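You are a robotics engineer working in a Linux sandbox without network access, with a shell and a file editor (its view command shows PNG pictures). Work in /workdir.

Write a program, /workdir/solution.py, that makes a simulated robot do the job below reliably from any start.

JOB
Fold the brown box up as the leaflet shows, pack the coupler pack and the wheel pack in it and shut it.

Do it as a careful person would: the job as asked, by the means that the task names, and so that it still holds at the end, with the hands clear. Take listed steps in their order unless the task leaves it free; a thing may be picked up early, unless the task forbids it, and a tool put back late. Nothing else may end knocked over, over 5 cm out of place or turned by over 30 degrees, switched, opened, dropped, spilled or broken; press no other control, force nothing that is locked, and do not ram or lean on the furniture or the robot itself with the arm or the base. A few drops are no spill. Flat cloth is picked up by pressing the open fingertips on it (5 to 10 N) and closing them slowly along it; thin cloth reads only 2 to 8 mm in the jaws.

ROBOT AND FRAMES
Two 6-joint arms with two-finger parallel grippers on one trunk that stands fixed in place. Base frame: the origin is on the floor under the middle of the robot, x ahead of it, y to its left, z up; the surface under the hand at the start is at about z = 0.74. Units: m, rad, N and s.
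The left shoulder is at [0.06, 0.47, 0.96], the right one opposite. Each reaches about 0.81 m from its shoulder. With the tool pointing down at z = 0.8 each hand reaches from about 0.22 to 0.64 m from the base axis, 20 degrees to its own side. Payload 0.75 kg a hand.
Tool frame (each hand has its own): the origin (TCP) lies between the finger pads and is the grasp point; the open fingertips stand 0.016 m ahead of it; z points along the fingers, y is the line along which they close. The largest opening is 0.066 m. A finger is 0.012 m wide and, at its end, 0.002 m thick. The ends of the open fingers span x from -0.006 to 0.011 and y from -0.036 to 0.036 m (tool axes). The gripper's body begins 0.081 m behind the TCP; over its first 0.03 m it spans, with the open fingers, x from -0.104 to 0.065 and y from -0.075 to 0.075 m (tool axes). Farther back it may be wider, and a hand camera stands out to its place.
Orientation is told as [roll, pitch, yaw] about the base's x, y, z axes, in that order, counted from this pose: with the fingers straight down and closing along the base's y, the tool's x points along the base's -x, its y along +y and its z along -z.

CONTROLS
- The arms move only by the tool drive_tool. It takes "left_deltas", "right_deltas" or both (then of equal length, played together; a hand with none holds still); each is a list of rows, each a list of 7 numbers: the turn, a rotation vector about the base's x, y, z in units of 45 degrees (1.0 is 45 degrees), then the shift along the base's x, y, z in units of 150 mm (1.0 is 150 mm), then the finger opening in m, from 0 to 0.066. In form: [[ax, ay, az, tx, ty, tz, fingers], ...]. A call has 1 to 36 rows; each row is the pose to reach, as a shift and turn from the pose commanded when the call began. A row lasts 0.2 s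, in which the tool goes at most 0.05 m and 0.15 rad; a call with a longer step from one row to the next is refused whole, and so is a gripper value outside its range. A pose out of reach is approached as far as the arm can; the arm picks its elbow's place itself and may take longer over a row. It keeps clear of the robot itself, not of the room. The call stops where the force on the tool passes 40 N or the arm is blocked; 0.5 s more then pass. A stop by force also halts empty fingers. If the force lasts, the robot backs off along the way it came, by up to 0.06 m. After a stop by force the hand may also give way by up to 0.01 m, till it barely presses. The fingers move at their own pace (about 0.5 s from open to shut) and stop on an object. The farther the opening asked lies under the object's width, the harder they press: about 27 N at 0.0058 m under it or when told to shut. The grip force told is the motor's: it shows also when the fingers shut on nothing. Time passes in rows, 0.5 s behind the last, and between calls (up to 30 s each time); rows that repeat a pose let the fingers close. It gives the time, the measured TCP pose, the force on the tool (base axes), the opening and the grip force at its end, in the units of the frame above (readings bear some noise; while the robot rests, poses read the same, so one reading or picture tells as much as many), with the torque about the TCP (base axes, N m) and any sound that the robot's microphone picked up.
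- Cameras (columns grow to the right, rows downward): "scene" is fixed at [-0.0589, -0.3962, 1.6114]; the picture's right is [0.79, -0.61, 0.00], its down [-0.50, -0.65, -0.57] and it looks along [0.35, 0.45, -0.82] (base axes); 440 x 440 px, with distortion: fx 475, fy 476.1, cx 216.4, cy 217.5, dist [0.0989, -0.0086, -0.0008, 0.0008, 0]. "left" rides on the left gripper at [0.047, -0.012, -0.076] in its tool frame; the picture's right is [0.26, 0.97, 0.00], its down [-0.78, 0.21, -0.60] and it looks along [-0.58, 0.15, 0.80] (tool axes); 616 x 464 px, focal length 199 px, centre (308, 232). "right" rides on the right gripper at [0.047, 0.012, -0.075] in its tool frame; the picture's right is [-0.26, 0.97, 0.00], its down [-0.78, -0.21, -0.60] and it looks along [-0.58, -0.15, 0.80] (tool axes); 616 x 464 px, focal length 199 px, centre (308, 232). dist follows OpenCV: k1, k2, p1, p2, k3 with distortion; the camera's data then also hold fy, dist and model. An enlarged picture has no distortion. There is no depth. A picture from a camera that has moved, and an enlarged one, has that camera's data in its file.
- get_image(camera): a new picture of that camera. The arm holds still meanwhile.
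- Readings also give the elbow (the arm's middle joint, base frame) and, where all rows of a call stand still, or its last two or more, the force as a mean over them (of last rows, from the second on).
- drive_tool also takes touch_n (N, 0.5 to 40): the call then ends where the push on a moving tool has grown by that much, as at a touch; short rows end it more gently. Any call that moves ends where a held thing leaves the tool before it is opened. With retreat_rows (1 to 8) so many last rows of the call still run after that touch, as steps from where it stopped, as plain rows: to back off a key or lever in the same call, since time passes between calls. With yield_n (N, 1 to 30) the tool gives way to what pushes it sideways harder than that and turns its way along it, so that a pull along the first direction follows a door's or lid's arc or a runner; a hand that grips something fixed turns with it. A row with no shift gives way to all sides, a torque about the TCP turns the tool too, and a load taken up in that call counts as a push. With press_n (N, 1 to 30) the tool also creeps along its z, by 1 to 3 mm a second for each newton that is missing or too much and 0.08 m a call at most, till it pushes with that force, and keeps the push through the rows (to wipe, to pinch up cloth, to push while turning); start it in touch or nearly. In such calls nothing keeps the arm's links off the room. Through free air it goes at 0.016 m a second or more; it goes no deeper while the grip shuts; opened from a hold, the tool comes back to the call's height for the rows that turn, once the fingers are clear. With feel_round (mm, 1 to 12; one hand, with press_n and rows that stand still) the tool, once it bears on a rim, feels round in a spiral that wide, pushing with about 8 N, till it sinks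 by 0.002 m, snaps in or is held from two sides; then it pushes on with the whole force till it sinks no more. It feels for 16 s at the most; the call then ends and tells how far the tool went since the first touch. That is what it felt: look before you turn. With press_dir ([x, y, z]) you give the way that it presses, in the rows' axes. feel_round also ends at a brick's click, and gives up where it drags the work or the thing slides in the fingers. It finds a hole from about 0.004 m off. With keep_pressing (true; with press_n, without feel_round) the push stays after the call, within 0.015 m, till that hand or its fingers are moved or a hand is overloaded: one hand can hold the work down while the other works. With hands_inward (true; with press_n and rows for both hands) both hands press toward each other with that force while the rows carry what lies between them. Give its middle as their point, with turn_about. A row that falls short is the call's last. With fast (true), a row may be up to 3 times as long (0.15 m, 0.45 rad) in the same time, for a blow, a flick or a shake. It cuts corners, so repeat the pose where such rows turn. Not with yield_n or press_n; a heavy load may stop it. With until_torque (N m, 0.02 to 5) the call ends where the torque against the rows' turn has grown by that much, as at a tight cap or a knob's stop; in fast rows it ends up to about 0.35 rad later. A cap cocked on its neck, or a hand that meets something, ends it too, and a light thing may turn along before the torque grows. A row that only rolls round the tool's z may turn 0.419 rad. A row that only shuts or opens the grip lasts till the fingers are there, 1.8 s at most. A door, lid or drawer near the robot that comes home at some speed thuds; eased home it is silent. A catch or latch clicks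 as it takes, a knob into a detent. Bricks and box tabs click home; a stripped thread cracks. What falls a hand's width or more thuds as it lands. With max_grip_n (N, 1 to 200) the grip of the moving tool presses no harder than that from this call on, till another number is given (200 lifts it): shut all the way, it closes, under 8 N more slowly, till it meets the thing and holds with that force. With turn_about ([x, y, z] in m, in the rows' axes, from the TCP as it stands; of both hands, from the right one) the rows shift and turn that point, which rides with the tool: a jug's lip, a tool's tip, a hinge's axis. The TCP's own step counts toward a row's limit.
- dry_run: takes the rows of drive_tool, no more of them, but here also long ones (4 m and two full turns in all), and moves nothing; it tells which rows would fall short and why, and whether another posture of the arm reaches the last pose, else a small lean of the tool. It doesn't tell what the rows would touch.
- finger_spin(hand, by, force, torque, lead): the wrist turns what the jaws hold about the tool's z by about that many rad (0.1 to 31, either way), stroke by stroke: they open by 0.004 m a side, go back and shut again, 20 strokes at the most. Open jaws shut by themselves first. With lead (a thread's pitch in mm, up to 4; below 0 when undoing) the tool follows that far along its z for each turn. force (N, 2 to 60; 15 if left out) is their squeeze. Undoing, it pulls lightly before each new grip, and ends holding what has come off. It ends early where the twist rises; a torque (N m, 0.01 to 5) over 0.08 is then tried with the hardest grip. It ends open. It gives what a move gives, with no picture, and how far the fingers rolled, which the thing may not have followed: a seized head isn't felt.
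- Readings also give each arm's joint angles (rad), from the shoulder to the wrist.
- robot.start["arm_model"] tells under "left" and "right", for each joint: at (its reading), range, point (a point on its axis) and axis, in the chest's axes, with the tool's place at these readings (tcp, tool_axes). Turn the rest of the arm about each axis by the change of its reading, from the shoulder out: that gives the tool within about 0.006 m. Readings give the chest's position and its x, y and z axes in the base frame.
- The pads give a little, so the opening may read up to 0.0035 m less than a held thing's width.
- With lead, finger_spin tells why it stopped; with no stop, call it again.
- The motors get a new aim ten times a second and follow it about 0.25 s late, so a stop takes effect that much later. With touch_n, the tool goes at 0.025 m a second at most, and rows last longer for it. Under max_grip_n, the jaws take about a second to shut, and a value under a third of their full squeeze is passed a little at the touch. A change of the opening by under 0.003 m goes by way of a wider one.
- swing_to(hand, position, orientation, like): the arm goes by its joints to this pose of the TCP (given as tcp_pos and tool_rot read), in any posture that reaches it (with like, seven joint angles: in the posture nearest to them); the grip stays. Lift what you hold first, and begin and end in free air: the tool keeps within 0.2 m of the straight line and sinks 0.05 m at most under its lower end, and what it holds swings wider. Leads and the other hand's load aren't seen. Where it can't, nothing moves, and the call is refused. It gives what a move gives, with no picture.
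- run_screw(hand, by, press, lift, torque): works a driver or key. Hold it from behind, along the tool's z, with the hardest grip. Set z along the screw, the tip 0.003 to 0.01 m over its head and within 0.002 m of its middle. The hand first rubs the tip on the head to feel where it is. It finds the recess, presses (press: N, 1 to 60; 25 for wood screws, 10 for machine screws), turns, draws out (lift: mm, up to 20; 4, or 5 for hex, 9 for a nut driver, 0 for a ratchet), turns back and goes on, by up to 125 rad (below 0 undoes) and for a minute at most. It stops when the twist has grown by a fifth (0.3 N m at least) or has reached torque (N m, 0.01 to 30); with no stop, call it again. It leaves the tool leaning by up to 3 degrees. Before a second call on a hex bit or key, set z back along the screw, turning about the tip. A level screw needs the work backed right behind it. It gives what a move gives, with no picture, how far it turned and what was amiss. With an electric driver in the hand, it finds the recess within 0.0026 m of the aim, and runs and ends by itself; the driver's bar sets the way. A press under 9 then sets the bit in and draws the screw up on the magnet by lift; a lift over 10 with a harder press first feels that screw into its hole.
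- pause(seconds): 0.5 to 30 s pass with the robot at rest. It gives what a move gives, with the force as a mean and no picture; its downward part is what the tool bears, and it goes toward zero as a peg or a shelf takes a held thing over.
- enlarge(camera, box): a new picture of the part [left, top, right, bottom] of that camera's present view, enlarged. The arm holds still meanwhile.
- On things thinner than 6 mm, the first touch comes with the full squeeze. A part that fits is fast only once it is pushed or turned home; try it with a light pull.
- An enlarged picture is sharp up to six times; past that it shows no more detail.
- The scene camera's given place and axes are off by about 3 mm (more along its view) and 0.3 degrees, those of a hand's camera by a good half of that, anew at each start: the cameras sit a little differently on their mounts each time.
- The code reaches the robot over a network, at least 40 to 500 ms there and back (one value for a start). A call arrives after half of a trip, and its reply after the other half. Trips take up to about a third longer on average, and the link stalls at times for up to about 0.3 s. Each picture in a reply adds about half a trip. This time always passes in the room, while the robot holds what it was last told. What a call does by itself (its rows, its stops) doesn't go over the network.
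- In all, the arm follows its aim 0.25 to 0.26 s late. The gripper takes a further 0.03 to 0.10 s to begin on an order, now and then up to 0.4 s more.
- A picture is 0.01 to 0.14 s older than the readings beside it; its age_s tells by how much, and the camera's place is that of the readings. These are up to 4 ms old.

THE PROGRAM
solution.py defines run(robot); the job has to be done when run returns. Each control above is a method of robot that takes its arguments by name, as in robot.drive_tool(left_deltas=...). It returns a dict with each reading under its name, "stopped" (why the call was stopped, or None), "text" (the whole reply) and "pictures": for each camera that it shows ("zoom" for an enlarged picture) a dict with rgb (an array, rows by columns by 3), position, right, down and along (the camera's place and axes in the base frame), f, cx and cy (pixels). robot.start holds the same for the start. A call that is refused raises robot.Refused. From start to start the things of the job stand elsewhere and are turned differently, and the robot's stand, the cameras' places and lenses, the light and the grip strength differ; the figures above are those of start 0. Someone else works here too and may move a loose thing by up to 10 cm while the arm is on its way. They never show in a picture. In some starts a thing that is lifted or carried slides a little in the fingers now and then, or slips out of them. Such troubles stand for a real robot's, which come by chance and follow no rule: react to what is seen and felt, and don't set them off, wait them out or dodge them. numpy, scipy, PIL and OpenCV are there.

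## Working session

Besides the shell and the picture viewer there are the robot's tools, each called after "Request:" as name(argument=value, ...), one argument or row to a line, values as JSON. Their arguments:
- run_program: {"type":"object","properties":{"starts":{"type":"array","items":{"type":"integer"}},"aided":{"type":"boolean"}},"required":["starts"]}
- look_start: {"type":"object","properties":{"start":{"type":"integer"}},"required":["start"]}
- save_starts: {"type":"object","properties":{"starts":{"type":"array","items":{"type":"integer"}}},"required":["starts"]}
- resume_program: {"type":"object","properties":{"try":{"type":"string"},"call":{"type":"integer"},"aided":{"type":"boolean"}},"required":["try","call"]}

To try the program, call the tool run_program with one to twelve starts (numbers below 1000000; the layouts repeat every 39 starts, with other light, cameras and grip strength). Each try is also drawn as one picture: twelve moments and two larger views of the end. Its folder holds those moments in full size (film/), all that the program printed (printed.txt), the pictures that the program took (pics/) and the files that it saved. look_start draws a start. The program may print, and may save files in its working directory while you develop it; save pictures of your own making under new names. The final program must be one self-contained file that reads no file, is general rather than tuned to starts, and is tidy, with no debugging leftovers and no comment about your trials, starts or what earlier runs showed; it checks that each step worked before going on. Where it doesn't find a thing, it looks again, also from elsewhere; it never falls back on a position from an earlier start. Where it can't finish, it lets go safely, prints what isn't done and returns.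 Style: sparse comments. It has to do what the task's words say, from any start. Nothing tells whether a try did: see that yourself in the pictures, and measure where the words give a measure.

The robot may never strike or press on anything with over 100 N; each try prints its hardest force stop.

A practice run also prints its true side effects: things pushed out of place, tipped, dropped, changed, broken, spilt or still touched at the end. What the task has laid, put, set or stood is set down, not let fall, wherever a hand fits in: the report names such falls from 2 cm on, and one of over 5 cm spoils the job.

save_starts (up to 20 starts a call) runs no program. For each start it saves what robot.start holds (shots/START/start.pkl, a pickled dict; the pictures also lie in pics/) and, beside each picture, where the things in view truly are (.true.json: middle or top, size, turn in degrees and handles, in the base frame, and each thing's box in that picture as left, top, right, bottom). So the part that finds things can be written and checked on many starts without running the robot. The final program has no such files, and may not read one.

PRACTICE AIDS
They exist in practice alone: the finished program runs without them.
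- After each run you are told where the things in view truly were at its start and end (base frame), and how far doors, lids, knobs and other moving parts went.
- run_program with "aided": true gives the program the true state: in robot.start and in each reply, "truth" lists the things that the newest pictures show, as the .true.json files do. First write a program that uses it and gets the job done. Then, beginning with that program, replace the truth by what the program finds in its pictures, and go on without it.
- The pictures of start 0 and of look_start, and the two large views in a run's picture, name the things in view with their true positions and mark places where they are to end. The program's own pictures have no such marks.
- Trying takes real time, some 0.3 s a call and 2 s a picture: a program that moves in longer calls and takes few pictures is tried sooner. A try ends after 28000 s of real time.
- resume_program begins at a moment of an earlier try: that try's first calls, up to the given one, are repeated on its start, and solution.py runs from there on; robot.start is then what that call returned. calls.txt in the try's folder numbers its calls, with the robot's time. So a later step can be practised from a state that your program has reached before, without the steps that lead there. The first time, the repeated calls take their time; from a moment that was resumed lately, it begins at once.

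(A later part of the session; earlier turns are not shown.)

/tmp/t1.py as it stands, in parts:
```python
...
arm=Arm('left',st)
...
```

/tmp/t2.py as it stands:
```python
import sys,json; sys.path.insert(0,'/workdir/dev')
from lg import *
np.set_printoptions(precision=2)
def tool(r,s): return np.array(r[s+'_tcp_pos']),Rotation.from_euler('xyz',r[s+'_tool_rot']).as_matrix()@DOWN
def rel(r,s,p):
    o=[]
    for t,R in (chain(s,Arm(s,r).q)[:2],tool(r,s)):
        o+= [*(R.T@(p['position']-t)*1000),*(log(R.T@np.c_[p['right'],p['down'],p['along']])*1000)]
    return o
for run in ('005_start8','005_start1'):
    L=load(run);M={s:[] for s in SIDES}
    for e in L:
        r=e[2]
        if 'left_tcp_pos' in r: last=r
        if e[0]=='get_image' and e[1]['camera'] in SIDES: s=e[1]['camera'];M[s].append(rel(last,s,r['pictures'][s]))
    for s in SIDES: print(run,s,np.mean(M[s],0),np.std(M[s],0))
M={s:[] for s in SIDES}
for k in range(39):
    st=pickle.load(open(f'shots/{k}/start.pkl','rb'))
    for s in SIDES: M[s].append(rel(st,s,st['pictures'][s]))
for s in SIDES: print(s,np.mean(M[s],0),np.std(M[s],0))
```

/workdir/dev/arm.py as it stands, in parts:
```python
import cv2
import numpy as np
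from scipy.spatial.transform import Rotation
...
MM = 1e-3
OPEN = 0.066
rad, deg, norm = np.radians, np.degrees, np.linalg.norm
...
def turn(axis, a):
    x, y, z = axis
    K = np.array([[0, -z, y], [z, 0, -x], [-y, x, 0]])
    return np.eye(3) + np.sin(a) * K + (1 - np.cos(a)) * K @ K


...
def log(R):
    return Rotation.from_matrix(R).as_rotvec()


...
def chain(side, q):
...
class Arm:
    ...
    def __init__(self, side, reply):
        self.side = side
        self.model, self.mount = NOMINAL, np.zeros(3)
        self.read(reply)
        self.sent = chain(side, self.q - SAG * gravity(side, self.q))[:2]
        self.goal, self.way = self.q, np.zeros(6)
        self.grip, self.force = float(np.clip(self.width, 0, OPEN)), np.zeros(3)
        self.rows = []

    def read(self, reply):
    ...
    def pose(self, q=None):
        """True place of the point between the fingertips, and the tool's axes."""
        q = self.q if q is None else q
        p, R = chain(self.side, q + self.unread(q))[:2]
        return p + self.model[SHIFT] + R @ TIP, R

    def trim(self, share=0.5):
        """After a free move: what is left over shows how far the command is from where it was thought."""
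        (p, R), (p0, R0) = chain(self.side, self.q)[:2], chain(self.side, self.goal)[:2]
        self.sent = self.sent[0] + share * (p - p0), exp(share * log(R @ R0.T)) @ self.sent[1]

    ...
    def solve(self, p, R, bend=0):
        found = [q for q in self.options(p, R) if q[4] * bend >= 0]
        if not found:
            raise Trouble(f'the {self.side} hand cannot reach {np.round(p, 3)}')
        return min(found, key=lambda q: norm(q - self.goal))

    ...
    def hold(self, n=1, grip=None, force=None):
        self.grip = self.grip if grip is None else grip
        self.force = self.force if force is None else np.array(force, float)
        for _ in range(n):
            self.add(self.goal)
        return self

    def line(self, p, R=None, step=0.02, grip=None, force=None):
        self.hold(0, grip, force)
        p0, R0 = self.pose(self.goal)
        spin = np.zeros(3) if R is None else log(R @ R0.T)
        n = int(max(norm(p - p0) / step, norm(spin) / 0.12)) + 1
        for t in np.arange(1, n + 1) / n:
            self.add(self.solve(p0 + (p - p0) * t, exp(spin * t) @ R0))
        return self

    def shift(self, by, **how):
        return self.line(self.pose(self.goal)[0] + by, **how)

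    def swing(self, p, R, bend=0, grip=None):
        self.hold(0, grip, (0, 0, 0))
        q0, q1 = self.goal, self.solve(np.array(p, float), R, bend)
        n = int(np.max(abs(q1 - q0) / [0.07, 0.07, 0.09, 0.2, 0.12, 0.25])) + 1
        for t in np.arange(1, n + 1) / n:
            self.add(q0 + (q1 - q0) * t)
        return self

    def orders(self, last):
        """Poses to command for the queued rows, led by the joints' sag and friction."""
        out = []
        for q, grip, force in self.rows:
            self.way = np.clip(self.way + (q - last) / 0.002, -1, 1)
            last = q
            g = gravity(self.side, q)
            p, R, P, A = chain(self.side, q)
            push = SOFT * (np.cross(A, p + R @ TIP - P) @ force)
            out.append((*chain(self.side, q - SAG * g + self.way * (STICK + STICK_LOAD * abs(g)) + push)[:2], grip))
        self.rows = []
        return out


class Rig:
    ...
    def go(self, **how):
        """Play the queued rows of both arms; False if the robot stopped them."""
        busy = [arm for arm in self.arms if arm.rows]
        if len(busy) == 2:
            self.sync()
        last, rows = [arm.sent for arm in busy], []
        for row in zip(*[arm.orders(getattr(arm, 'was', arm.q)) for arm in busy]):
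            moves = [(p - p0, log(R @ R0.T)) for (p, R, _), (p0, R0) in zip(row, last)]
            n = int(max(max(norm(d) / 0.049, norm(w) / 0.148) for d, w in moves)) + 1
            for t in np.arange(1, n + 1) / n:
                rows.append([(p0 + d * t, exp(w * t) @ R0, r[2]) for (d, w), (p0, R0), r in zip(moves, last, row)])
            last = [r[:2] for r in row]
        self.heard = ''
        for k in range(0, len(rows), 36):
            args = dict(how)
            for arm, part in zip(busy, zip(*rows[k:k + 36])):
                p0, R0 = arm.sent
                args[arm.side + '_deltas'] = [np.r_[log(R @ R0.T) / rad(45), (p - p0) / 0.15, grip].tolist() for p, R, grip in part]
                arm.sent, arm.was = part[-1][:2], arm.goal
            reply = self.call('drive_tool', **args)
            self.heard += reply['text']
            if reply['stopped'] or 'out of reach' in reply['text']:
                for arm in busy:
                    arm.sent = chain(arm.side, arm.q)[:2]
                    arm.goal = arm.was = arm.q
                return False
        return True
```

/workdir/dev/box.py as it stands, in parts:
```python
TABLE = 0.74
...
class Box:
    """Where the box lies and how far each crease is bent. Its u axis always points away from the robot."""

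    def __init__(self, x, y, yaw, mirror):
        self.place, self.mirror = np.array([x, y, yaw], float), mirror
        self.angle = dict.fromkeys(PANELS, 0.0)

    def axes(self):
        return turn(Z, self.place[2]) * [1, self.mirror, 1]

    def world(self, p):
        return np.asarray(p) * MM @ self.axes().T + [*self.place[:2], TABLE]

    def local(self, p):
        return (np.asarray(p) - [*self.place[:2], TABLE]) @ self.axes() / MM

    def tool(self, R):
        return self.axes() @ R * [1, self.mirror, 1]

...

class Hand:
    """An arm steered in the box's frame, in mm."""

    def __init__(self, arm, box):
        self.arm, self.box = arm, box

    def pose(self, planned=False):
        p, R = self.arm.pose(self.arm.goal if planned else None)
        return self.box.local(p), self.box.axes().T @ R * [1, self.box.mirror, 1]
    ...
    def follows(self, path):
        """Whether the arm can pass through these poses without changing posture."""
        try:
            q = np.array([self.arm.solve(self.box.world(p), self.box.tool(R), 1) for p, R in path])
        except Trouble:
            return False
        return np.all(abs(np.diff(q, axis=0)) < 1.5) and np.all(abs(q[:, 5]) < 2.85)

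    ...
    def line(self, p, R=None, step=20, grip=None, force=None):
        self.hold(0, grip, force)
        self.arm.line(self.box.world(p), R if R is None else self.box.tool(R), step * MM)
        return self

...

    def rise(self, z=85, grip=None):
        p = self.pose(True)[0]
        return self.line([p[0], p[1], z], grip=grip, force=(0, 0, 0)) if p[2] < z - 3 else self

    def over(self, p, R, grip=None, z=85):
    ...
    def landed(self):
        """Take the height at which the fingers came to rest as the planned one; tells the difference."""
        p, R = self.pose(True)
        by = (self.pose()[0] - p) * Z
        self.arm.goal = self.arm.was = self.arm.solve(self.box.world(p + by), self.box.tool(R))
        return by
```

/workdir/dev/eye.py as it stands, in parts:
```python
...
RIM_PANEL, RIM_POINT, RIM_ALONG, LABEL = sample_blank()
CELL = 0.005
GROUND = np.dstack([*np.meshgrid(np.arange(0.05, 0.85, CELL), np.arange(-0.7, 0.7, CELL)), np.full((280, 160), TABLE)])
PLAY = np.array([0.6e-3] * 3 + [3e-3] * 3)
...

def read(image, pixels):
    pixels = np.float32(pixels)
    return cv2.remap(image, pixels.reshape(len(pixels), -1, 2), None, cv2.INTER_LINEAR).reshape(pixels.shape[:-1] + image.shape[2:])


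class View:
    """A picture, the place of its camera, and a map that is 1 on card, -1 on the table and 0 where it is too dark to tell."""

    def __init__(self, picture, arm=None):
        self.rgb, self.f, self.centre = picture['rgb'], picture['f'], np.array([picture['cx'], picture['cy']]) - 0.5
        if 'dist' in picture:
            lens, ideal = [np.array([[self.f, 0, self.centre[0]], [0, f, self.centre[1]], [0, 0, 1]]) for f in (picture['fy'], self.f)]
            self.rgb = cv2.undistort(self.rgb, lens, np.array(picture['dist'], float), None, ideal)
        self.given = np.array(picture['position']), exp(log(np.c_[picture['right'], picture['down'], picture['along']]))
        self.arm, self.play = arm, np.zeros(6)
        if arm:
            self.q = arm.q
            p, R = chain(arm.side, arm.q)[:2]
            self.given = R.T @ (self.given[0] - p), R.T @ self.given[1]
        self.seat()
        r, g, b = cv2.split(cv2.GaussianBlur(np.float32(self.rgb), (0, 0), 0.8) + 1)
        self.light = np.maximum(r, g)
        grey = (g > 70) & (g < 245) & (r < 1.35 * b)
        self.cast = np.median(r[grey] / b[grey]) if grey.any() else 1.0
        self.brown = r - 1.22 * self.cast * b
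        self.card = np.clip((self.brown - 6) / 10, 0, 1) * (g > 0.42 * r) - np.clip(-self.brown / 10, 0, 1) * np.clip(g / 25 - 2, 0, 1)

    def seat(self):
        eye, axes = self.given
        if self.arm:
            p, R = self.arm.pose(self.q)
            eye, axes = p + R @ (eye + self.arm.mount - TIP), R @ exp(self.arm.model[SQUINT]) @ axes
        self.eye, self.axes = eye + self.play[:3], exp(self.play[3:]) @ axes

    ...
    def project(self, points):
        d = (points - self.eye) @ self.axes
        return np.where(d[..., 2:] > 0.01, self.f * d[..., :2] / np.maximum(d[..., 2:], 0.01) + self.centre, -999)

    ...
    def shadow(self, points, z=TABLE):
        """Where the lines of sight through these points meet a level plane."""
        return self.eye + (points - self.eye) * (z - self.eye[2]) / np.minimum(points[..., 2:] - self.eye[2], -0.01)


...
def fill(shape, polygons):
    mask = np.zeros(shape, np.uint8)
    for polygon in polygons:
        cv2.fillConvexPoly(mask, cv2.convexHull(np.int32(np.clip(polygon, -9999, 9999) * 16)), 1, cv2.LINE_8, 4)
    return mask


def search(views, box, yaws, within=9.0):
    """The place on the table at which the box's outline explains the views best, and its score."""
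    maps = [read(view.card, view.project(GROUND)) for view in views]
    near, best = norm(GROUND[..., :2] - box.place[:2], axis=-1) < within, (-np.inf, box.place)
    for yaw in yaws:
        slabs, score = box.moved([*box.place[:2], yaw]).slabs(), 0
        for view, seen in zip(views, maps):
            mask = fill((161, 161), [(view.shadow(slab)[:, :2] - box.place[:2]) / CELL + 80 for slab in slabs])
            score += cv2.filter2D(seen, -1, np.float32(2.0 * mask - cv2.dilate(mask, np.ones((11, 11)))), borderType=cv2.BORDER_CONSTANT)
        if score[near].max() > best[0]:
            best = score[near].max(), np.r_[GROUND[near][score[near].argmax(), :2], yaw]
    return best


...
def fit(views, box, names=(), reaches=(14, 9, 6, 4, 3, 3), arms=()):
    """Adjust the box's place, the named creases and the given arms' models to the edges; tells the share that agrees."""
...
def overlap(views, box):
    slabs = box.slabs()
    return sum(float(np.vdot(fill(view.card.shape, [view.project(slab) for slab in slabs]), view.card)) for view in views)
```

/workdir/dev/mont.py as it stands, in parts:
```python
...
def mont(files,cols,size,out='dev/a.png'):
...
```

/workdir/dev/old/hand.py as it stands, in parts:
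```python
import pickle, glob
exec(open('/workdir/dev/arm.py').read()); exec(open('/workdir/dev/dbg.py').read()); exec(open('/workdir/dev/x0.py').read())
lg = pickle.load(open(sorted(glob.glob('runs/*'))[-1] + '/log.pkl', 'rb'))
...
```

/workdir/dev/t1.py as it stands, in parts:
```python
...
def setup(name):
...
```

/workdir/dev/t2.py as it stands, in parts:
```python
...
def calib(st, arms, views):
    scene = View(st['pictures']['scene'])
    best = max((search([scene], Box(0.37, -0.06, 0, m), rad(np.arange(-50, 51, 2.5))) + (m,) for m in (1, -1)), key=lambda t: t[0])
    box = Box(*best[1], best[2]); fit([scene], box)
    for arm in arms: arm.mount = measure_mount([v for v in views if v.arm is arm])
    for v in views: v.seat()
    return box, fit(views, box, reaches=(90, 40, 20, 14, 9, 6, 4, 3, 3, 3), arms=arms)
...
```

View /workdir/dev/ov0.png

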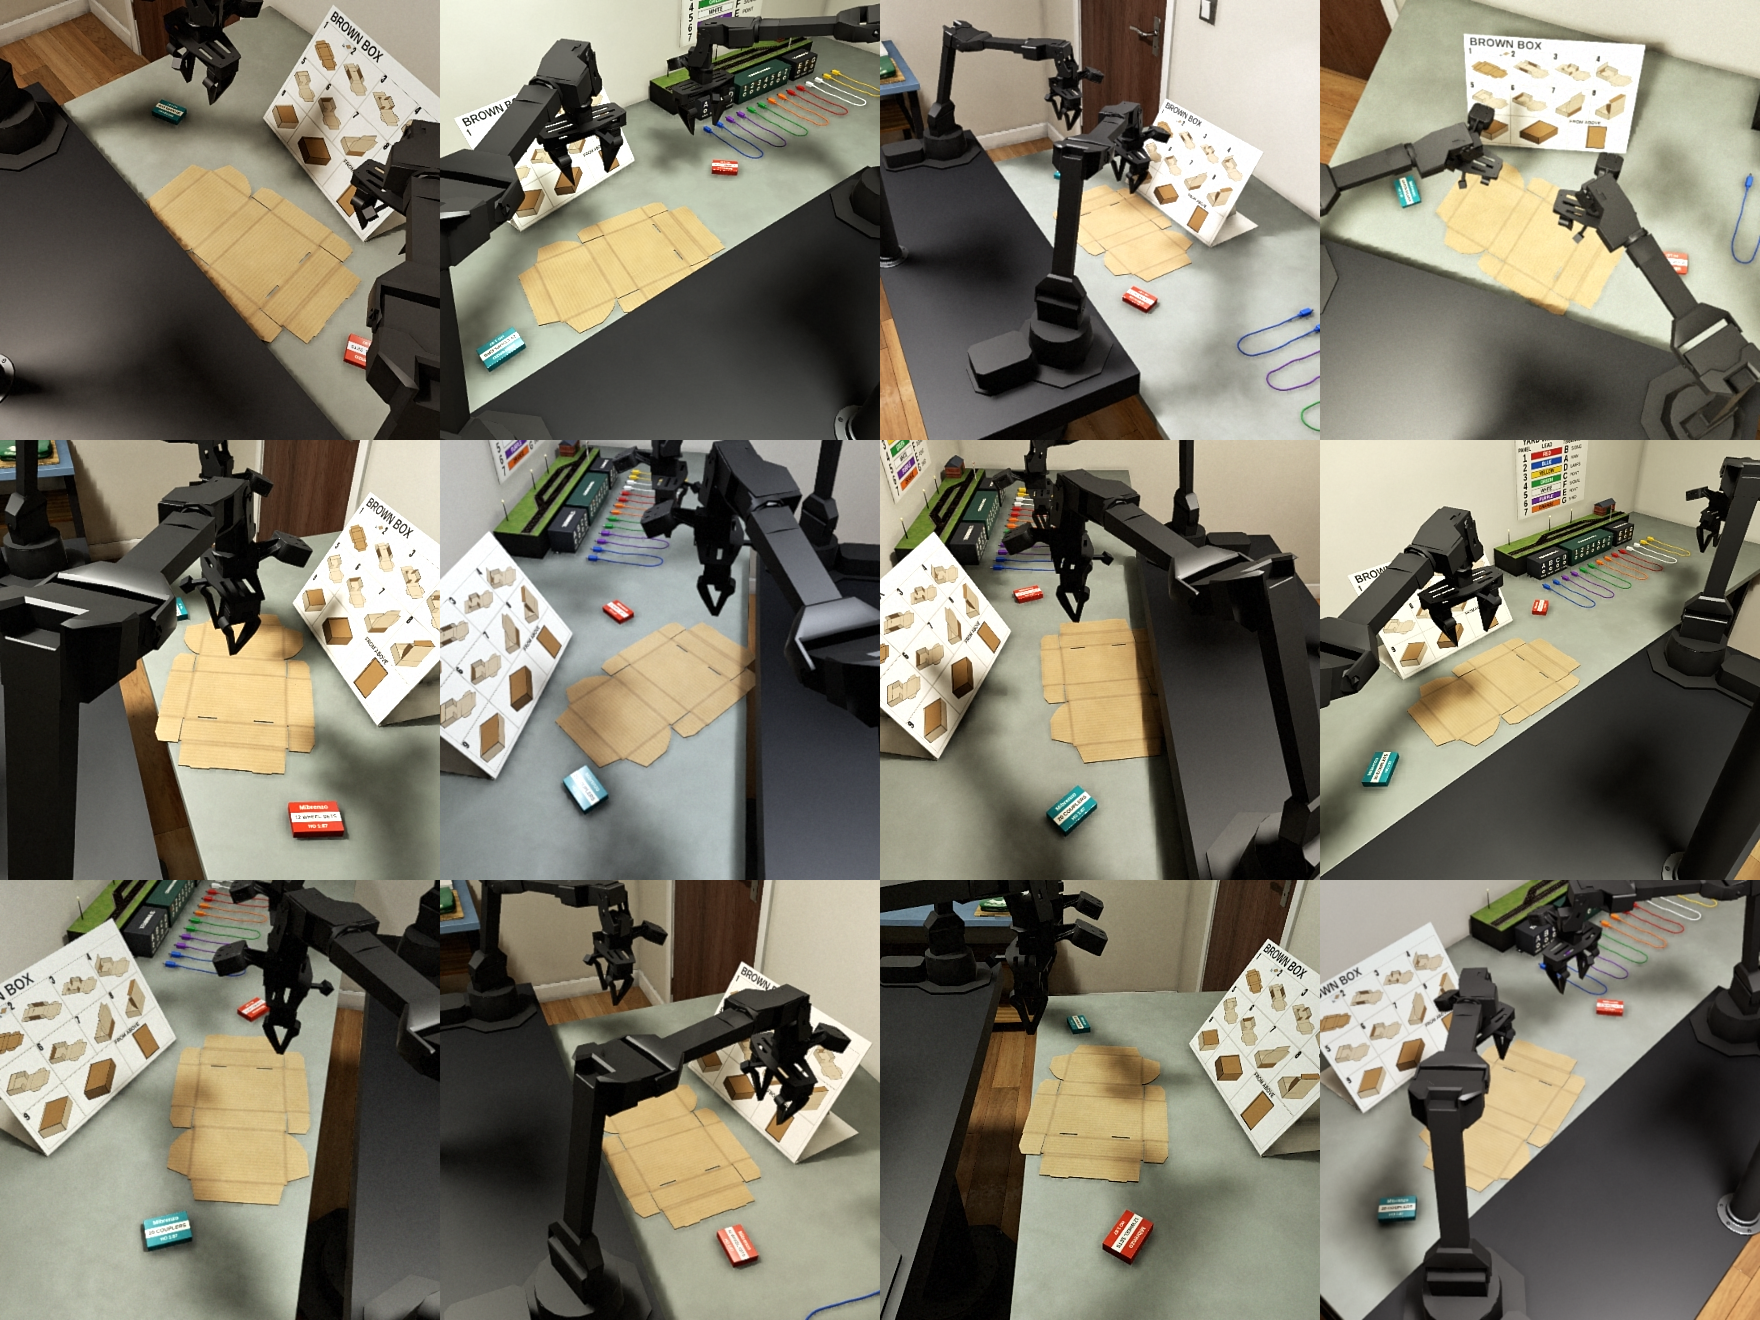

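```bash
cd /workdir; python3 - <<'EOF'
s = open('dev/box.py').read()
s = s.replace('''    """Where the box lies and how far each crease is bent. Its u axis always points away from the robot."""
''', '''    """Where the box lies and how far each crease is bent. Its u axis always points away from the robot."""
    colour = 'card'
''')
s = s.replace('''class Hand:''', '''class Pack:
    corners = np.array([(x, y, z) for x in (-37.5, 37.5) for y in (-25, 25) for z in (0, 17)]) * MM

    def __init__(self, name, colour, place=(0.4, 0, 0)):
        self.name, self.colour, self.place = name, colour, np.array(place, float)

    def slabs(self):
        return [self.corners @ turn(Z, self.place[2]).T + [*self.place[:2], TABLE]]

    def moved(self, place):
        return Pack(self.name, self.colour, place)


class Hand:''')
open('dev/box.py', 'w').write(s)
s = open('dev/eye.py').read()
a, b = s.index("        r, g, b = cv2.split("), s.index("    def seat(self)")
s = s[:a] + '''        rgb = cv2.GaussianBlur(np.float32(self.rgb), (0, 0), 0.8) + 1
        r, g, b = cv2.split(rgb)
        grey = rgb[(g > 70) & (g < 245) & (r < 1.35 * b)]
        cast = np.median(grey / grey[:, 1:2], 0) if len(grey) else np.ones(3, np.float32)
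        self.light, self.brown = np.maximum(r, g), r - 1.22 * cast[0] / cast[2] * b
        lit = ramp(g, 50, 75)
        self.card = ramp(self.brown, 6, 16) * (g > 0.42 * r) - ramp(self.brown, 0, -10) * lit
        r, g, b = cv2.split(rgb / cast)
        red = ramp(r - 1.2 * g, 10, 25) * (g - b < 0.25 * (r - b))
        teal = ramp(np.minimum(g, b) - 1.1 * r, 6, 16) * (b < 1.5 * g)
        self.red, self.teal = red - (1 - red) * lit, teal - (1 - teal) * lit

''' + s[b:]
s = s.replace('"""A picture, the place of its camera, and a map that is 1 on card, -1 on the table and 0 where it is too dark to tell."""', '"""A picture and its camera\'s place. Maps for card, red and teal are 1 on that colour, -1 off it, 0 where too dark."""')
s = s.replace('''def read(image''', '''def ramp(x, low, high):
    return np.clip((x - low) / (high - low), 0, 1)


def read(image''')
s = s.replace("read(view.card, view.project(GROUND))", "read(getattr(view, box.colour), view.project(GROUND))")
s = s.replace("[view.project(slab) for slab in slabs]), view.card))", "[view.project(slab) for slab in slabs]), getattr(view, box.colour)))")
s += '''

def find_leaflet(views):
    """The two ends of the leaflet's foot: a straight line on the table behind which everything is brighter."""
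    rise, best = 0, (-np.inf, None)
    for view in views:
        pixels = view.project(GROUND)
        light = np.where(read(view.card, pixels) < -0.5, np.log(read(view.light, pixels) + 1), np.nan)
        rise += np.nan_to_num(np.clip(np.gradient(light, axis=1), -0.08, 0.08))
    behind = (GROUND[..., 0] > 0.42) & (GROUND[..., 0] < 0.78) & (abs(GROUND[..., 1]) < 0.3)
    for yaw in rad(np.arange(-30, 31)):
        ends = np.outer([-0.21, 0.21], turn(Z, yaw)[:2, 1])
        score = cv2.filter2D(rise, -1, np.float32(fill((101, 101), [ends / CELL + 50])))[behind]
        if score.max() > best[0]:
            best = score.max(), GROUND[behind][score.argmax(), :2] + ends
    return best[1]
'''
open('dev/eye.py', 'w').write(s)
EOF
cat > dev/t4.py <<'EOF'
exec(open('/workdir/dev/t2.py').read().split("\nif __name__")[0])
ims = []
for s in (2, 3, 12, 15, 16, 17, 31):
    st, T, arms, views, tb = setup(f'045_start{s}')
    box, q = calib(st, arms, views[:12]); [v.seat() for v in views]
    t0 = time.time(); foot = find_leaflet(views[:12]); print(s, 'foot', foot.ravel() * 1000, round(time.time() - t0, 1))
    S = np.array([np.where((read(v.light, v.project(GROUND)) > 50)[..., None], read(v.rgb, v.project(GROUND)), np.nan) for v in views[:12]])
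    im = cv2.resize(np.uint8(np.nan_to_num(np.nanmedian(S, 0))), None, fx=2, fy=2)
    px = lambda p: tuple(np.int32((p[:2] - [0.05, -0.7]) / CELL * 2 + 1))
    cv2.line(im, px(foot[0]), px(foot[1]), (255, 0, 255), 1)
    for n, c, v in (('coupler pack', 'teal', views[12]), ('wheel pack', 'red', views[13])):
        sc, pl = search(views[:12], Pack(n, c), rad(np.arange(0, 180, 15)))
        p = Pack(n, c, pl); sc2, pl = search(views[:12], p, rad(np.arange(0, 180, 10)), 0.05); p.place = pl
        tp = box.world(tb.local(T[n]['centre']))
        print('   ', n, round(sc), round(sc2), (pl[:2] - tp[:2]) * 1000, (deg(pl[2]) - T[n]['yaw'] + 90) % 180 - 90, round(time.time() - t0, 1))
        cv2.circle(im, px(pl), 3, (255, 0, 255), 1)
    ims.append(np.ascontiguousarray(im.transpose(1, 0, 2)[::-1, ::-1]))
mont(ims, 3, 300, '/workdir/dev/a.png')
EOF
cd dev; python3 -W ignore t4.py
```

```text
2 foot [ 627.  -228.8  583.   188.8] 0.2
    coupler pack 3219 3225 [ -11.1 -371.1] 6.0 1.3
    wheel pack 3219 3225 [ 66.8 265.2] 15.0 2.2
3 foot [ 657.2 -169.6  562.8  239.6] 0.1
    coupler pack 3217 3205 [  26.6 -279. ] 12.0 1.2
    wheel pack 3217 3205 [ -1.2 418. ] -52.0 2.2
12 foot [ 700. -155.  700.  265.] 0.1
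    coupler pack 3208 3205 [  53.3 -391.2] 18.0 1.3
    wheel pack 3670 4174 [2.6 0.8] -4.0 2.2
15 foot [ 526.  -159.7  504.   259.7] 0.2
    coupler pack 3393 3854 [-1.5  0.8] -1.0 1.2
    wheel pack 3195 3206 [-14.1 458.9] 36.0 2.2
16 foot [ 787.2 -169.6  692.8  239.6] 0.2
    coupler pack 3208 3211 [-131.  -332.9] -89.0 1.3
    wheel pack 3208 3211 [  9.2 319.9] 53.0 2.3
17 foot [ 690.1 -306.1  609.9  106.1] 0.2
    coupler pack 3283 3273 [-144.1 -442.6] 14.0 1.3
    wheel pack 3283 3273 [-17.6 436. ] 38.0 2.3
31 foot [ 585.8 -198.   644.2  218. ] 0.2
    coupler pack 3348 3353 [  49.5 -368.6] -62.0 1.3
    wheel pack 3348 3353 [102.9 353. ] -33.0 2.3
```

View /workdir/dev/a.png

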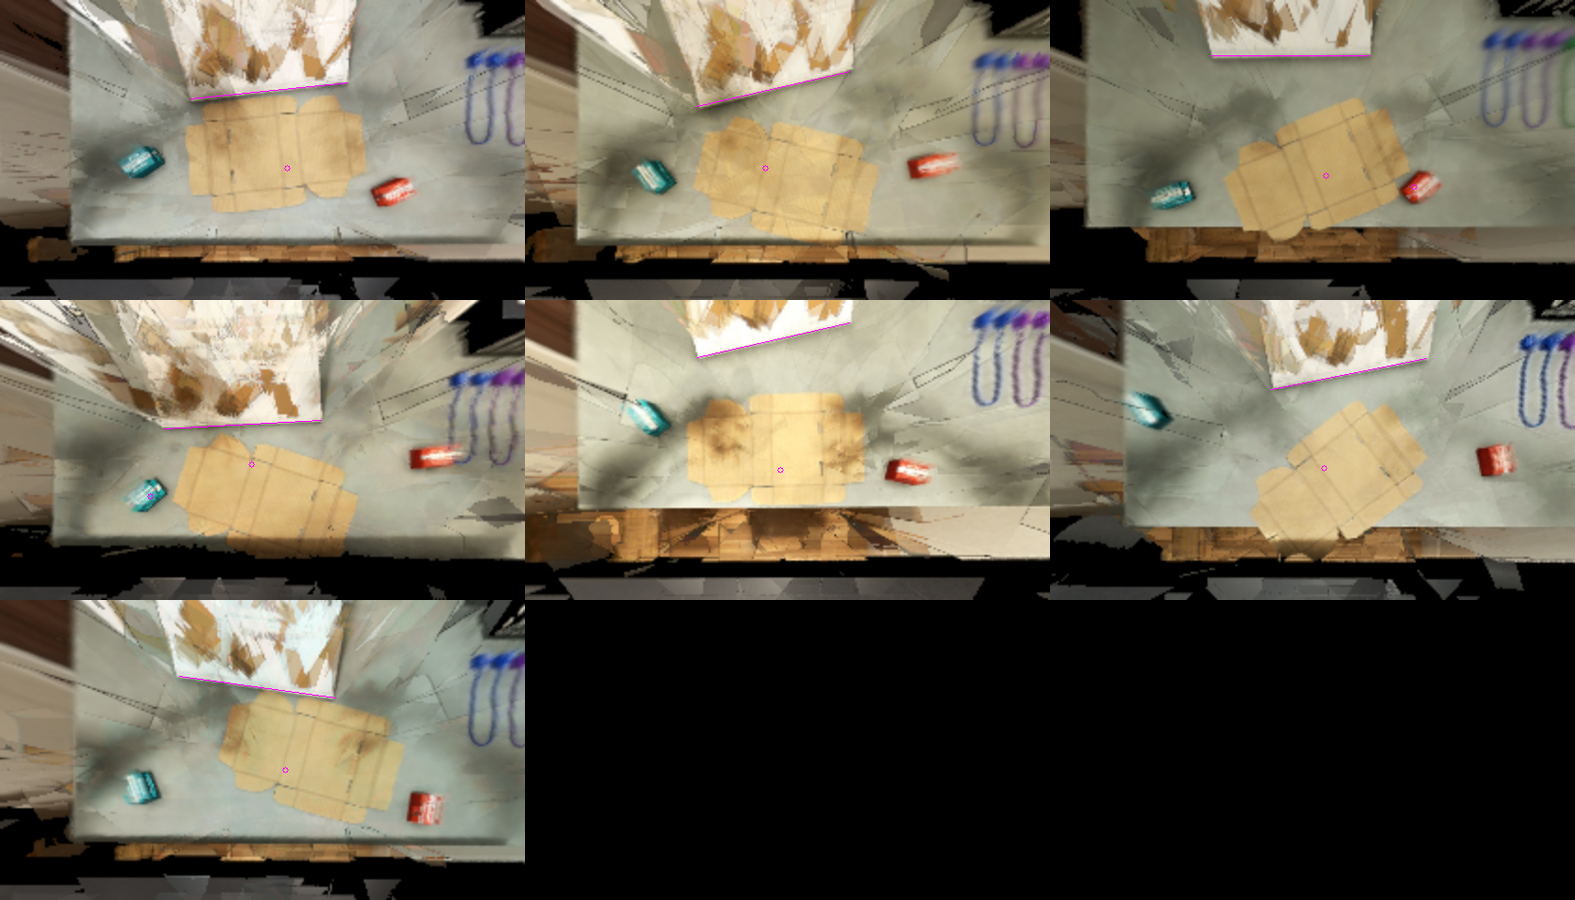

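```bash
cd /workdir; for r in 038 039; do echo == $r; sed -n '/^STATE/,$p' runs/${r}_*/solution.py | tail -n +2; cut -c1-150 runs/${r}_*/notes.txt | tail -42; done; sed -n '/^STATE/,$p' runs/044_*/solution.py | tail -n +2; cut -c1-150 runs/044_*/notes.txt
```

```text
== 038
Job.look = true_look
def main(job):
    h = job.rear
    for p, lean in (((45, -55, 66), 58), ((50, -25, 25), 25)):
        h.over(p, aim(-90, lean), 66).line(p); job.go()
        c = job.rig.call('get_image', camera='left')['pictures']['left']
        d = job.box.world((53, -61, 4)) - c['position']; z = d @ c['along']
        u, v, k = c['cx'] + c['f'] * (d @ c['right']) / z, c['cy'] + c['f'] * (d @ c['down']) / z, c['f'] * 0.035 / z
        job.rig.call('enlarge', camera='left', box=[int(u - k), int(v - k * .7), int(u + k), int(v + k * .7)])
132 t339 l: e 0,-2,4 F -5,6,4 w65.8/0
  133 pic l 368 -5 -5.9 
  134 pic l 368 -5 -5.9 
135 t342 l: e 0,-2,3 F 2,-1,3 w65.8/0
  136 pic l 370 -6 -5.5 
  137 pic l 370 -6 -5.3 
== 039
Job.look = true_look
def main(job):
    h = job.fore; R = aim(90, 0, -90); p = np.array([45, FRONT_V + 3.3, 0])
    def show():
        job.peek(h); a = [LAST['box'].angle[k] for k in ('front', 'top', 'inner')] if 'box' in LAST else [0, 0]; say('  A', a); return a[1] > 85
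    h.over(p, R, 26)
    for g in (5.5, 2.3):
        h.line(p + 22 * Z); job.go()
        h.hold(3, grip=g); show()
        h.line(p + 12 * Z, step=2, force=-14 * Z)
        ok = show()
        h.hold(2, grip=26, force=(0, 0, 0)); show()
        if ok: break
    if not ok:
        h.line(p + 12 * Z); job.go(); h.hold(3, grip=5.5); show()
        job.rear.press((-65, FRONT_V + 3, 60), aim(-90, 35, 180), force=22); show()
        job.park(job.rear); h.hold(2, grip=26); show()
    job.park(); job.look()
    mark(job, 'front')
132 t342 r: e 0,0,2 F 1,1,3 w26.0/0
133 t343 r: e 0,0,1 F -1,-2,6 w8.3/22
  134 pic r 368 -7 -6.0 
  A [90.0, 70.1, 109.9]
135 t345 r: e 0,0,11 F -0,-2,27 w8.3/22
  136 pic r 368 -7 -6.0 top=73 inner=107
  A [89.9, 72.9, 107.3]
137 t346 r: e -4,-4,-8 F -3,-4,0 w26.4/0
  138 pic r 368 -7 -6.0 inner=105
  A [89.7, 73.7, 105.2]
139 t347 r: e -0,0,3 F 1,2,-4 w26.4/0
140 t349 r: e -1,0,4 F 0,-1,1 w8.7/18
  141 pic r 369 -6 -5.9 top=75
  A [89.8, 75.2, 105.0]
142 t350 r: e -1,1,11 F -2,-3,26 w8.8/18 heard: click, click
  143 pic r 368 -6 -6.1 top=80 inner=100
  A [90.3, 80.1, 100.3]
144 t352 r: e -2,-1,-0 F -6,-6,2 w25.7/0
  145 pic r 368 -6 -6.0 
  A [89.5, 79.6, 99.5]
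146 t353 r: e -2,-1,-0 F -4,-5,2 w25.7/0
147 t355 r: e -2,-0,-0 F -0,-1,6 w8.3/21
  148 pic r 368 -7 -6.2 
  A [89.6, 80.2, 100.2]
149 t362 l: e -2,3,-7 F 8,-11,22 w0.0/24
  150 pic r 369 -7 -6.0 
  A [90.1, 80.4, 100.1]
151 t370 l: e 2,-1,-1 F 7,-4,-3 w66.0/0
152 t371 r: e -1,1,-1 F 1,-0,2 w26.4/0
  153 pic r 369 -7 -6.0 inner=99
  A [89.5, 80.0, 99.1]
154 t376 l: e -0,1,0 F 7,-4,-3 w66.0/0 r: e -0,0,-0 F 8,6,-2 w66.0/0
  155 pic r 369 -7 -6.0 
  156 pic l 369 -7 -6.0 
== MARK front 157
Job.look = true_look
def main(job):
    fore, rear, box = job.fore, job.rear, job.box
    job.let_go_front(); rear.over((0, 330, 170), aim(-90, 10))
    job.carry(fore, (0.481, -0.398, rad(45)), (35, -3))
    fore.over((0, -200, 130), aim(90, 30))
    job.carry(rear, (0.313, 0.369, rad(94)), (-35, 0))
    rear.over((0, 300, 170), aim(-90, 30), z=170); job.zoom()
    job.look(); mark(job, 'packed')
    job.shut_lid()
    job.park(); job.zoom(); job.look()
    job.rig.call('pause', seconds=10); job.zoom()
    mark(job, 'shut')
202 t472 r: e 0,2,3 F -3,-4,3 w8.3/30
204 t481 l: e -0,-1,1 F 5,-3,-2 w39.9/0 r: e -0,-2,1 F 1,0,2 w66.0/0
  205 pic r 369 -7 -5.8 
206 t483 r: e -1,-2,1 F 1,0,3 w66.0/0
207 t484 r: e -0,-2,1 F -5,-1,4 w49.0/29
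  208 pic r 369 -7 -5.8 
209 t488 r: e -0,0,2 F 0,2,2 w49.0/30
  210 pic r 369 -7 -5.7 inner=99
211 t490 r: e -1,1,1 F 4,6,10 w49.0/30
  212 pic r 369 -7 -5.7 
213 t495 l: e 1,-1,0 F 0,-0,5 w66.0/0 r: e -1,-0,-0 F 7,4,-3 w57.0/0
  214 pic l 369 -7 -5.7 
215 t497 l: e 1,-1,0 F 2,-1,4 w66.0/0
216 t498 l: e 1,-1,-0 F 3,-1,6 w48.1/30
  217 pic l 369 -7 -5.7 
218 t506 l: e 0,-1,4 F 1,-2,3 w48.1/30
  219 pic l 369 -7 -5.7 
220 t507 l: e -1,-0,-1 F 0,-0,7 w48.1/30
  221 pic l 369 -7 -5.8 
222 t513 l: e 1,-1,0 F 9,-2,-0 w57.1/0
  223 pic s 369 -7 -5.8 
  224 pic r 369 -7 -5.8 
  225 pic l 369 -7 -5.8 
== MARK packed 226
227 t520 l: e 1,-1,1 F -6,2,4 w66.0/0 r: e -3,-4,-7 F 2,0,10 w66.0/0
  228 pic s 369 -7 -5.8 
229 t526 l: e 3,1,3 F -6,7,4 w66.0/0
  230 pic s 369 -8 -5.9 back=90 lid=49
231 t528 l: e 3,-2,5 F -6,7,4 w66.0/0 r: e 0,0,0 F -0,0,-6 w66.0/0
  232 pic s 369 -13 -5.9 lid=55
  233 pic r 369 -13 -5.9 
234 t530 r: e 2,2,3 F -4,-10,3 w66.0/0
  235 pic s 369 -13 -5.9 flap=122
  236 pic r 369 -13 -5.9 
237 t532 l: e 3,-3,7 F -6,8,4 w66.0/0 r: e -0,1,3 F 0,-1,3 w66.0/0
  238 pic s 369 -13 -5.9 lid=69 flap=121
  239 pic r 369 -13 -5.9 
240 t535 l: e 0,0,0 F -5,6,8 w66.0/0 r: e -2,-1,-0 F 6,5,-5 w66.0/0
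  241 pic s 367 -12 -5.9 back=88 lid=94 flap=86
  242 pic r 367 -12 -5.9 
243 t537 r: e -5,-4,-7 F 3,2,12 w66.0/1
  244 pic r 367 -12 -5.8 fbe=91 nbe=91
246 t552 l: e 1,0,0 F 8,-6,-4 w66.0/0 r: e -1,-2,-1 F 5,5,-4 w66.0/0
  247 pic s 367 -12 -6.0 fbe=90 nbe=90
  248 pic r 367 -12 -6.0 
  249 pic l 367 -12 -6.0 
  251 pic s 367 -12 -6.0 
== MARK shut 252
```

```bash
cd /workdir; python3 - <<'EOF'
s = open('dev/arm.py').read()
s = s.replace("import cv2\n", "from contextlib import suppress\n\nimport cv2\n")
s = s.replace('''        self.goal, self.way = self.q, np.zeros(6)
        self.grip, self.force = float(np.clip(self.width, 0, OPEN)), np.zeros(3)
        self.rows = []
''', '''        self.told, self.way = (self.q, float(np.clip(self.width, 0, OPEN))), np.zeros(6)
        self.forget()

    def forget(self):
        self.goal, self.grip = self.told
        self.rows, self.force = [], np.zeros(3)
''')
s = s.replace('''    def trim(self, share=0.5):''', '''    def trim(self):''')
s = s.replace('''        self.sent = self.sent[0] + share''', '''        share = 0.5 if norm(p - p0) < 0.008 else 1.0
        self.sent = self.sent[0] + share''')
s = s.replace('''    def orders(self, last):''', '''    def orders(self):''').replace('''        out = []
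        for q, grip, force''', '''        out, last = [], self.told[0]
        for q, grip, force''')
s = s.replace("arm.orders(getattr(arm, 'was', arm.q))", "arm.orders()")
s = s.replace("arm.sent, arm.was = part[-1][:2], arm.goal", "arm.sent, arm.told = part[-1][:2], (arm.goal, part[-1][2])")
s = s.replace('''                    arm.sent = chain(arm.side, arm.q)[:2]
                    arm.goal = arm.was = arm.q
''', '''                    arm.sent, arm.told = chain(arm.side, arm.q)[:2], (arm.q, arm.told[1])
                    arm.forget()
''')
s = s.replace('''    def line(self, p, R=None, step=0.02, grip=None, force=None):
        self.hold(0, grip, force)
''', '''    def line(self, p, R, step):
''').replace('''    def shift(self, by, **how):
        return self.line(self.pose(self.goal)[0] + by, **how)

''', '').replace('''    def swing(self, p, R, bend=0, grip=None):
        self.hold(0, grip, (0, 0, 0))
        q0, q1 = self.goal, self.solve(np.array(p, float), R, bend)''', '''    def swing(self, p, R):
        q0, q1 = self.goal, self.solve(p, R, 1)''')
open('dev/arm.py', 'w').write(s)

s = open('dev/box.py').read()
s = s.replace("    colour = 'card'\n", "")
a, b = s.index('class Pack:'), s.index('class Hand:')
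s = s[:a] + s[b:]
s = s.replace('''    def moved(self, place):
        box = Box(*place, self.mirror)
        box.angle.update(self.angle)
        return box
''', '''    def moved(self, place, bent=()):
        box = Box(*place, self.mirror)
        box.angle = {**self.angle, **dict(bent)}
        return box

    def top(self):
        return (max(slab[:, 2].max() for slab in self.slabs()) - TABLE) / MM
''')
s = s.replace('''    def rise(self, z=85, grip=None):
        p = self.pose(True)[0]
        return self.line([p[0], p[1], z], grip=grip, force=(0, 0, 0)) if p[2] < z - 3 else self
''', '''    def rise(self, z=85):
        p = self.hold(0, force=(0, 0, 0)).pose(True)[0]
        with suppress(Trouble):
            if p[2] < z - 3:
                self.line([p[0], p[1], z])
        return self
''')
s = s.replace("self.box.tool(R), 1)\n        return self\n\n    def press", "self.box.tool(R))\n        return self\n\n    def press")
s = s.replace("        self.arm.goal = self.arm.was = self.arm.solve(self.box.world(p + by), self.box.tool(R))\n", "        self.arm.goal = self.arm.solve(self.box.world(p + by), self.box.tool(R))\n        self.arm.told = self.arm.goal, self.arm.grip\n")
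open('dev/box.py', 'w').write(s)

s = open('dev/eye.py').read()
s = s.replace("getattr(view, box.colour)", "view.card")
s = s.replace('''        lit = ramp(g, 50, 75)
''', '').replace("ramp(self.brown, 0, -10) * lit", "ramp(self.brown, 0, -10) * ramp(g, 50, 75)")
a, b = s.index("        red = ramp("), s.index("    def seat(self)")
s = s[:a] + '''        self.packs = {'wheel pack': ramp(r - 1.2 * g, 10, 25) * (g - b < 0.25 * (r - b)),
                      'coupler pack': ramp(np.minimum(g, b) - 1.1 * r, 6, 16) * (b < 1.5 * g)}

''' + s[b:]
s = s.replace('"""A picture and its camera\'s place. Maps for card, red and teal are 1 on that colour, -1 off it, 0 where too dark."""', '"""A picture, its camera\'s place and colour maps; `card` is 1 on card, -1 off it and 0 where it is too dark to tell."""')
s = s.replace('''def find_leaflet(views):''', '''def find_blank(scene):
    found = [(*search([scene], Box(0.37, 0, 0, mirror), rad(np.arange(-60, 61, 2.5))), mirror) for mirror in (1, -1)]
    _, place, mirror = max(found, key=lambda one: one[0])
    box = Box(*place, mirror)
    fit([scene], box)
    return box


def track(views, box, names):
    """Bring the box's place and the named creases into line with the views; tells the share of edges that agree."""
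    for _ in range(2):
        fit(views, box, reaches=(14, 9, 6))
        for name in names:
            now = box.angle[name]
            box.angle[name] = max([now, *range(-40, 121, 4)],
                                  key=lambda a: overlap(views, box.moved(box.place, {name: a})) - 6 * abs(a - now))
    return fit(views, box, names)


def find_pack(views, name):
    """Roughly where the views show most of a pack's colour; None if that is too little."""
    seen = sum(read(view.packs[name], view.project(GROUND + 0.012 * Z)) for view in views)
    seen = cv2.GaussianBlur(seen, (0, 0), 3) - cv2.GaussianBlur(seen, (0, 0), 10)
    return GROUND[np.unravel_index(seen.argmax(), seen.shape)] if seen.max() > 0.15 else None


def measure_pack(view, name, rough):
    """Middle and long axis of a pack seen from above; None unless the whole of it shows."""
    pixels = np.argwhere(view.packs[name] > 0.9)[:, ::-1]
    points = view.shadow(view.eye + np.c_[pixels - view.centre, np.full(len(pixels), view.f)] @ view.axes.T, TABLE + 0.017)
    points = points[norm(points - rough, axis=1) < 0.06]
    if len(points) < 200:
        return None
    middle, size, angle = cv2.minAreaRect(np.float32(points[:, :2] / MM))
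    axes, middle = turn(Z, rad(angle + 90 * (size[0] < size[1]))).T[:2], np.r_[np.array(middle) * MM, TABLE]
    excess = np.sort(size)[::-1] - PACK
    if np.all(excess > -5) and np.all(excess < 12):
        return middle + (np.maximum(excess - 1, 0) * MM / 2 * np.sign(axes @ (middle - view.eye))) @ axes, axes[0]


def find_edge(views):
    """How far ahead the table begins."""
    card = np.array([read(view.card, view.project(GROUND[50:230])) for view in views])
    table = ((card < -0.5).sum(0) > (card > 0.5).sum(0) + 2).mean(0) > 0.2
    return max(GROUND[0, ~table & (GROUND[0, :, 0] < 0.34), 0], default=0)


def find_leaflet(views):''')
s = s.replace("CELL = 0.005\n", "CELL, PACK = 0.005, np.array([75, 50])\n")
open('dev/eye.py', 'w').write(s)
EOF
cat > dev/t4.py <<'EOF'
exec(open('/workdir/dev/t2.py').read().split("\nif __name__")[0])
ims = []
for s in (2, 3, 12, 15, 16, 17, 31):
    st, T, arms, views, tb = setup(f'045_start{s}')
    box, q = calib(st, arms, views[:12]); [v.seat() for v in views]
    print(s, 'edge', round(find_edge(views[:12]), 3))
    for n, v in (('coupler pack', views[12]), ('wheel pack', views[13])):
        tp = box.world(tb.local(T[n]['centre']))
        r = find_pack(views[:12], n); r2 = find_pack([v], n); m = measure_pack(v, n, r2)
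        print('   ', n, (r - tp)[:2] * 1000, (r2 - tp)[:2] * 1000, m and ((m[0] - tp)[:2] * 1000, round((deg(np.arctan2(m[1][1], m[1][0])) - T[n]['yaw'] + 90) % 180 - 90, 1)))
        im = v.rgb.copy(); im[v.packs[n] > 0.9] = (255, 0, 255); ims.append(im[:330])
mont(ims, 4, 200, '/workdir/dev/a.png')
EOF
cd dev; python3 -W ignore t4.py
```

```text
2 edge 0.195
    coupler pack [ -1.1 -26.1] [-11.1  -6.1] (array([ 0.1, -1.7]), np.float64(-0.3))
    wheel pack [ 1.8 30.2] [-13.2  10.2] (array([0.9, 1.6]), np.float64(0.4))
3 edge 0.2
    coupler pack [ -8.4 -29. ] [11.6 -4. ] (array([-3.7, -2.2]), np.float64(-0.2))
    wheel pack [-11.2  33. ] [-11.2   3. ] (array([-1.1,  1.4]), np.float64(0.0))
12 edge 0.24
    coupler pack [  3.3 -36.2] [ -6.7 -11.2] (array([2.8, 0.1]), np.float64(-0.1))
    wheel pack [-2.4 25.8] [ 2.6 10.8] (array([-2.2,  3.5]), np.float64(-0.4))
15 edge 0.2
    coupler pack [ -1.5 -24.2] [ 3.5 10.8] (array([-2., -2.]), np.float64(-0.4))
    wheel pack [-9.1 38.9] [-14.1 -11.1] (array([-0.6,  3.2]), np.float64(0.4))
16 edge 0.29
    coupler pack [-16.  -32.9] [-1.  12.1] (array([-0.6, -0.7]), np.float64(0.4))
    wheel pack [-0.8 39.9] [-10.8  14.9] (array([-1.8,  2.5]), np.float64(0.2))
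17 edge 0.24
    coupler pack [20.9 -7.6] [ 0.9 12.4] (array([ 2.6, -1.1]), np.float64(-0.1))
    wheel pack [-12.6  21. ] [-17.6  11. ] None
31 edge 0.2
    coupler pack [-10.5 -23.6] [ -0.5 -13.6] (array([ 3.1, -1.4]), np.float64(-0.6))
    wheel pack [17.9 23. ] [ 372.9 -242. ] None
```

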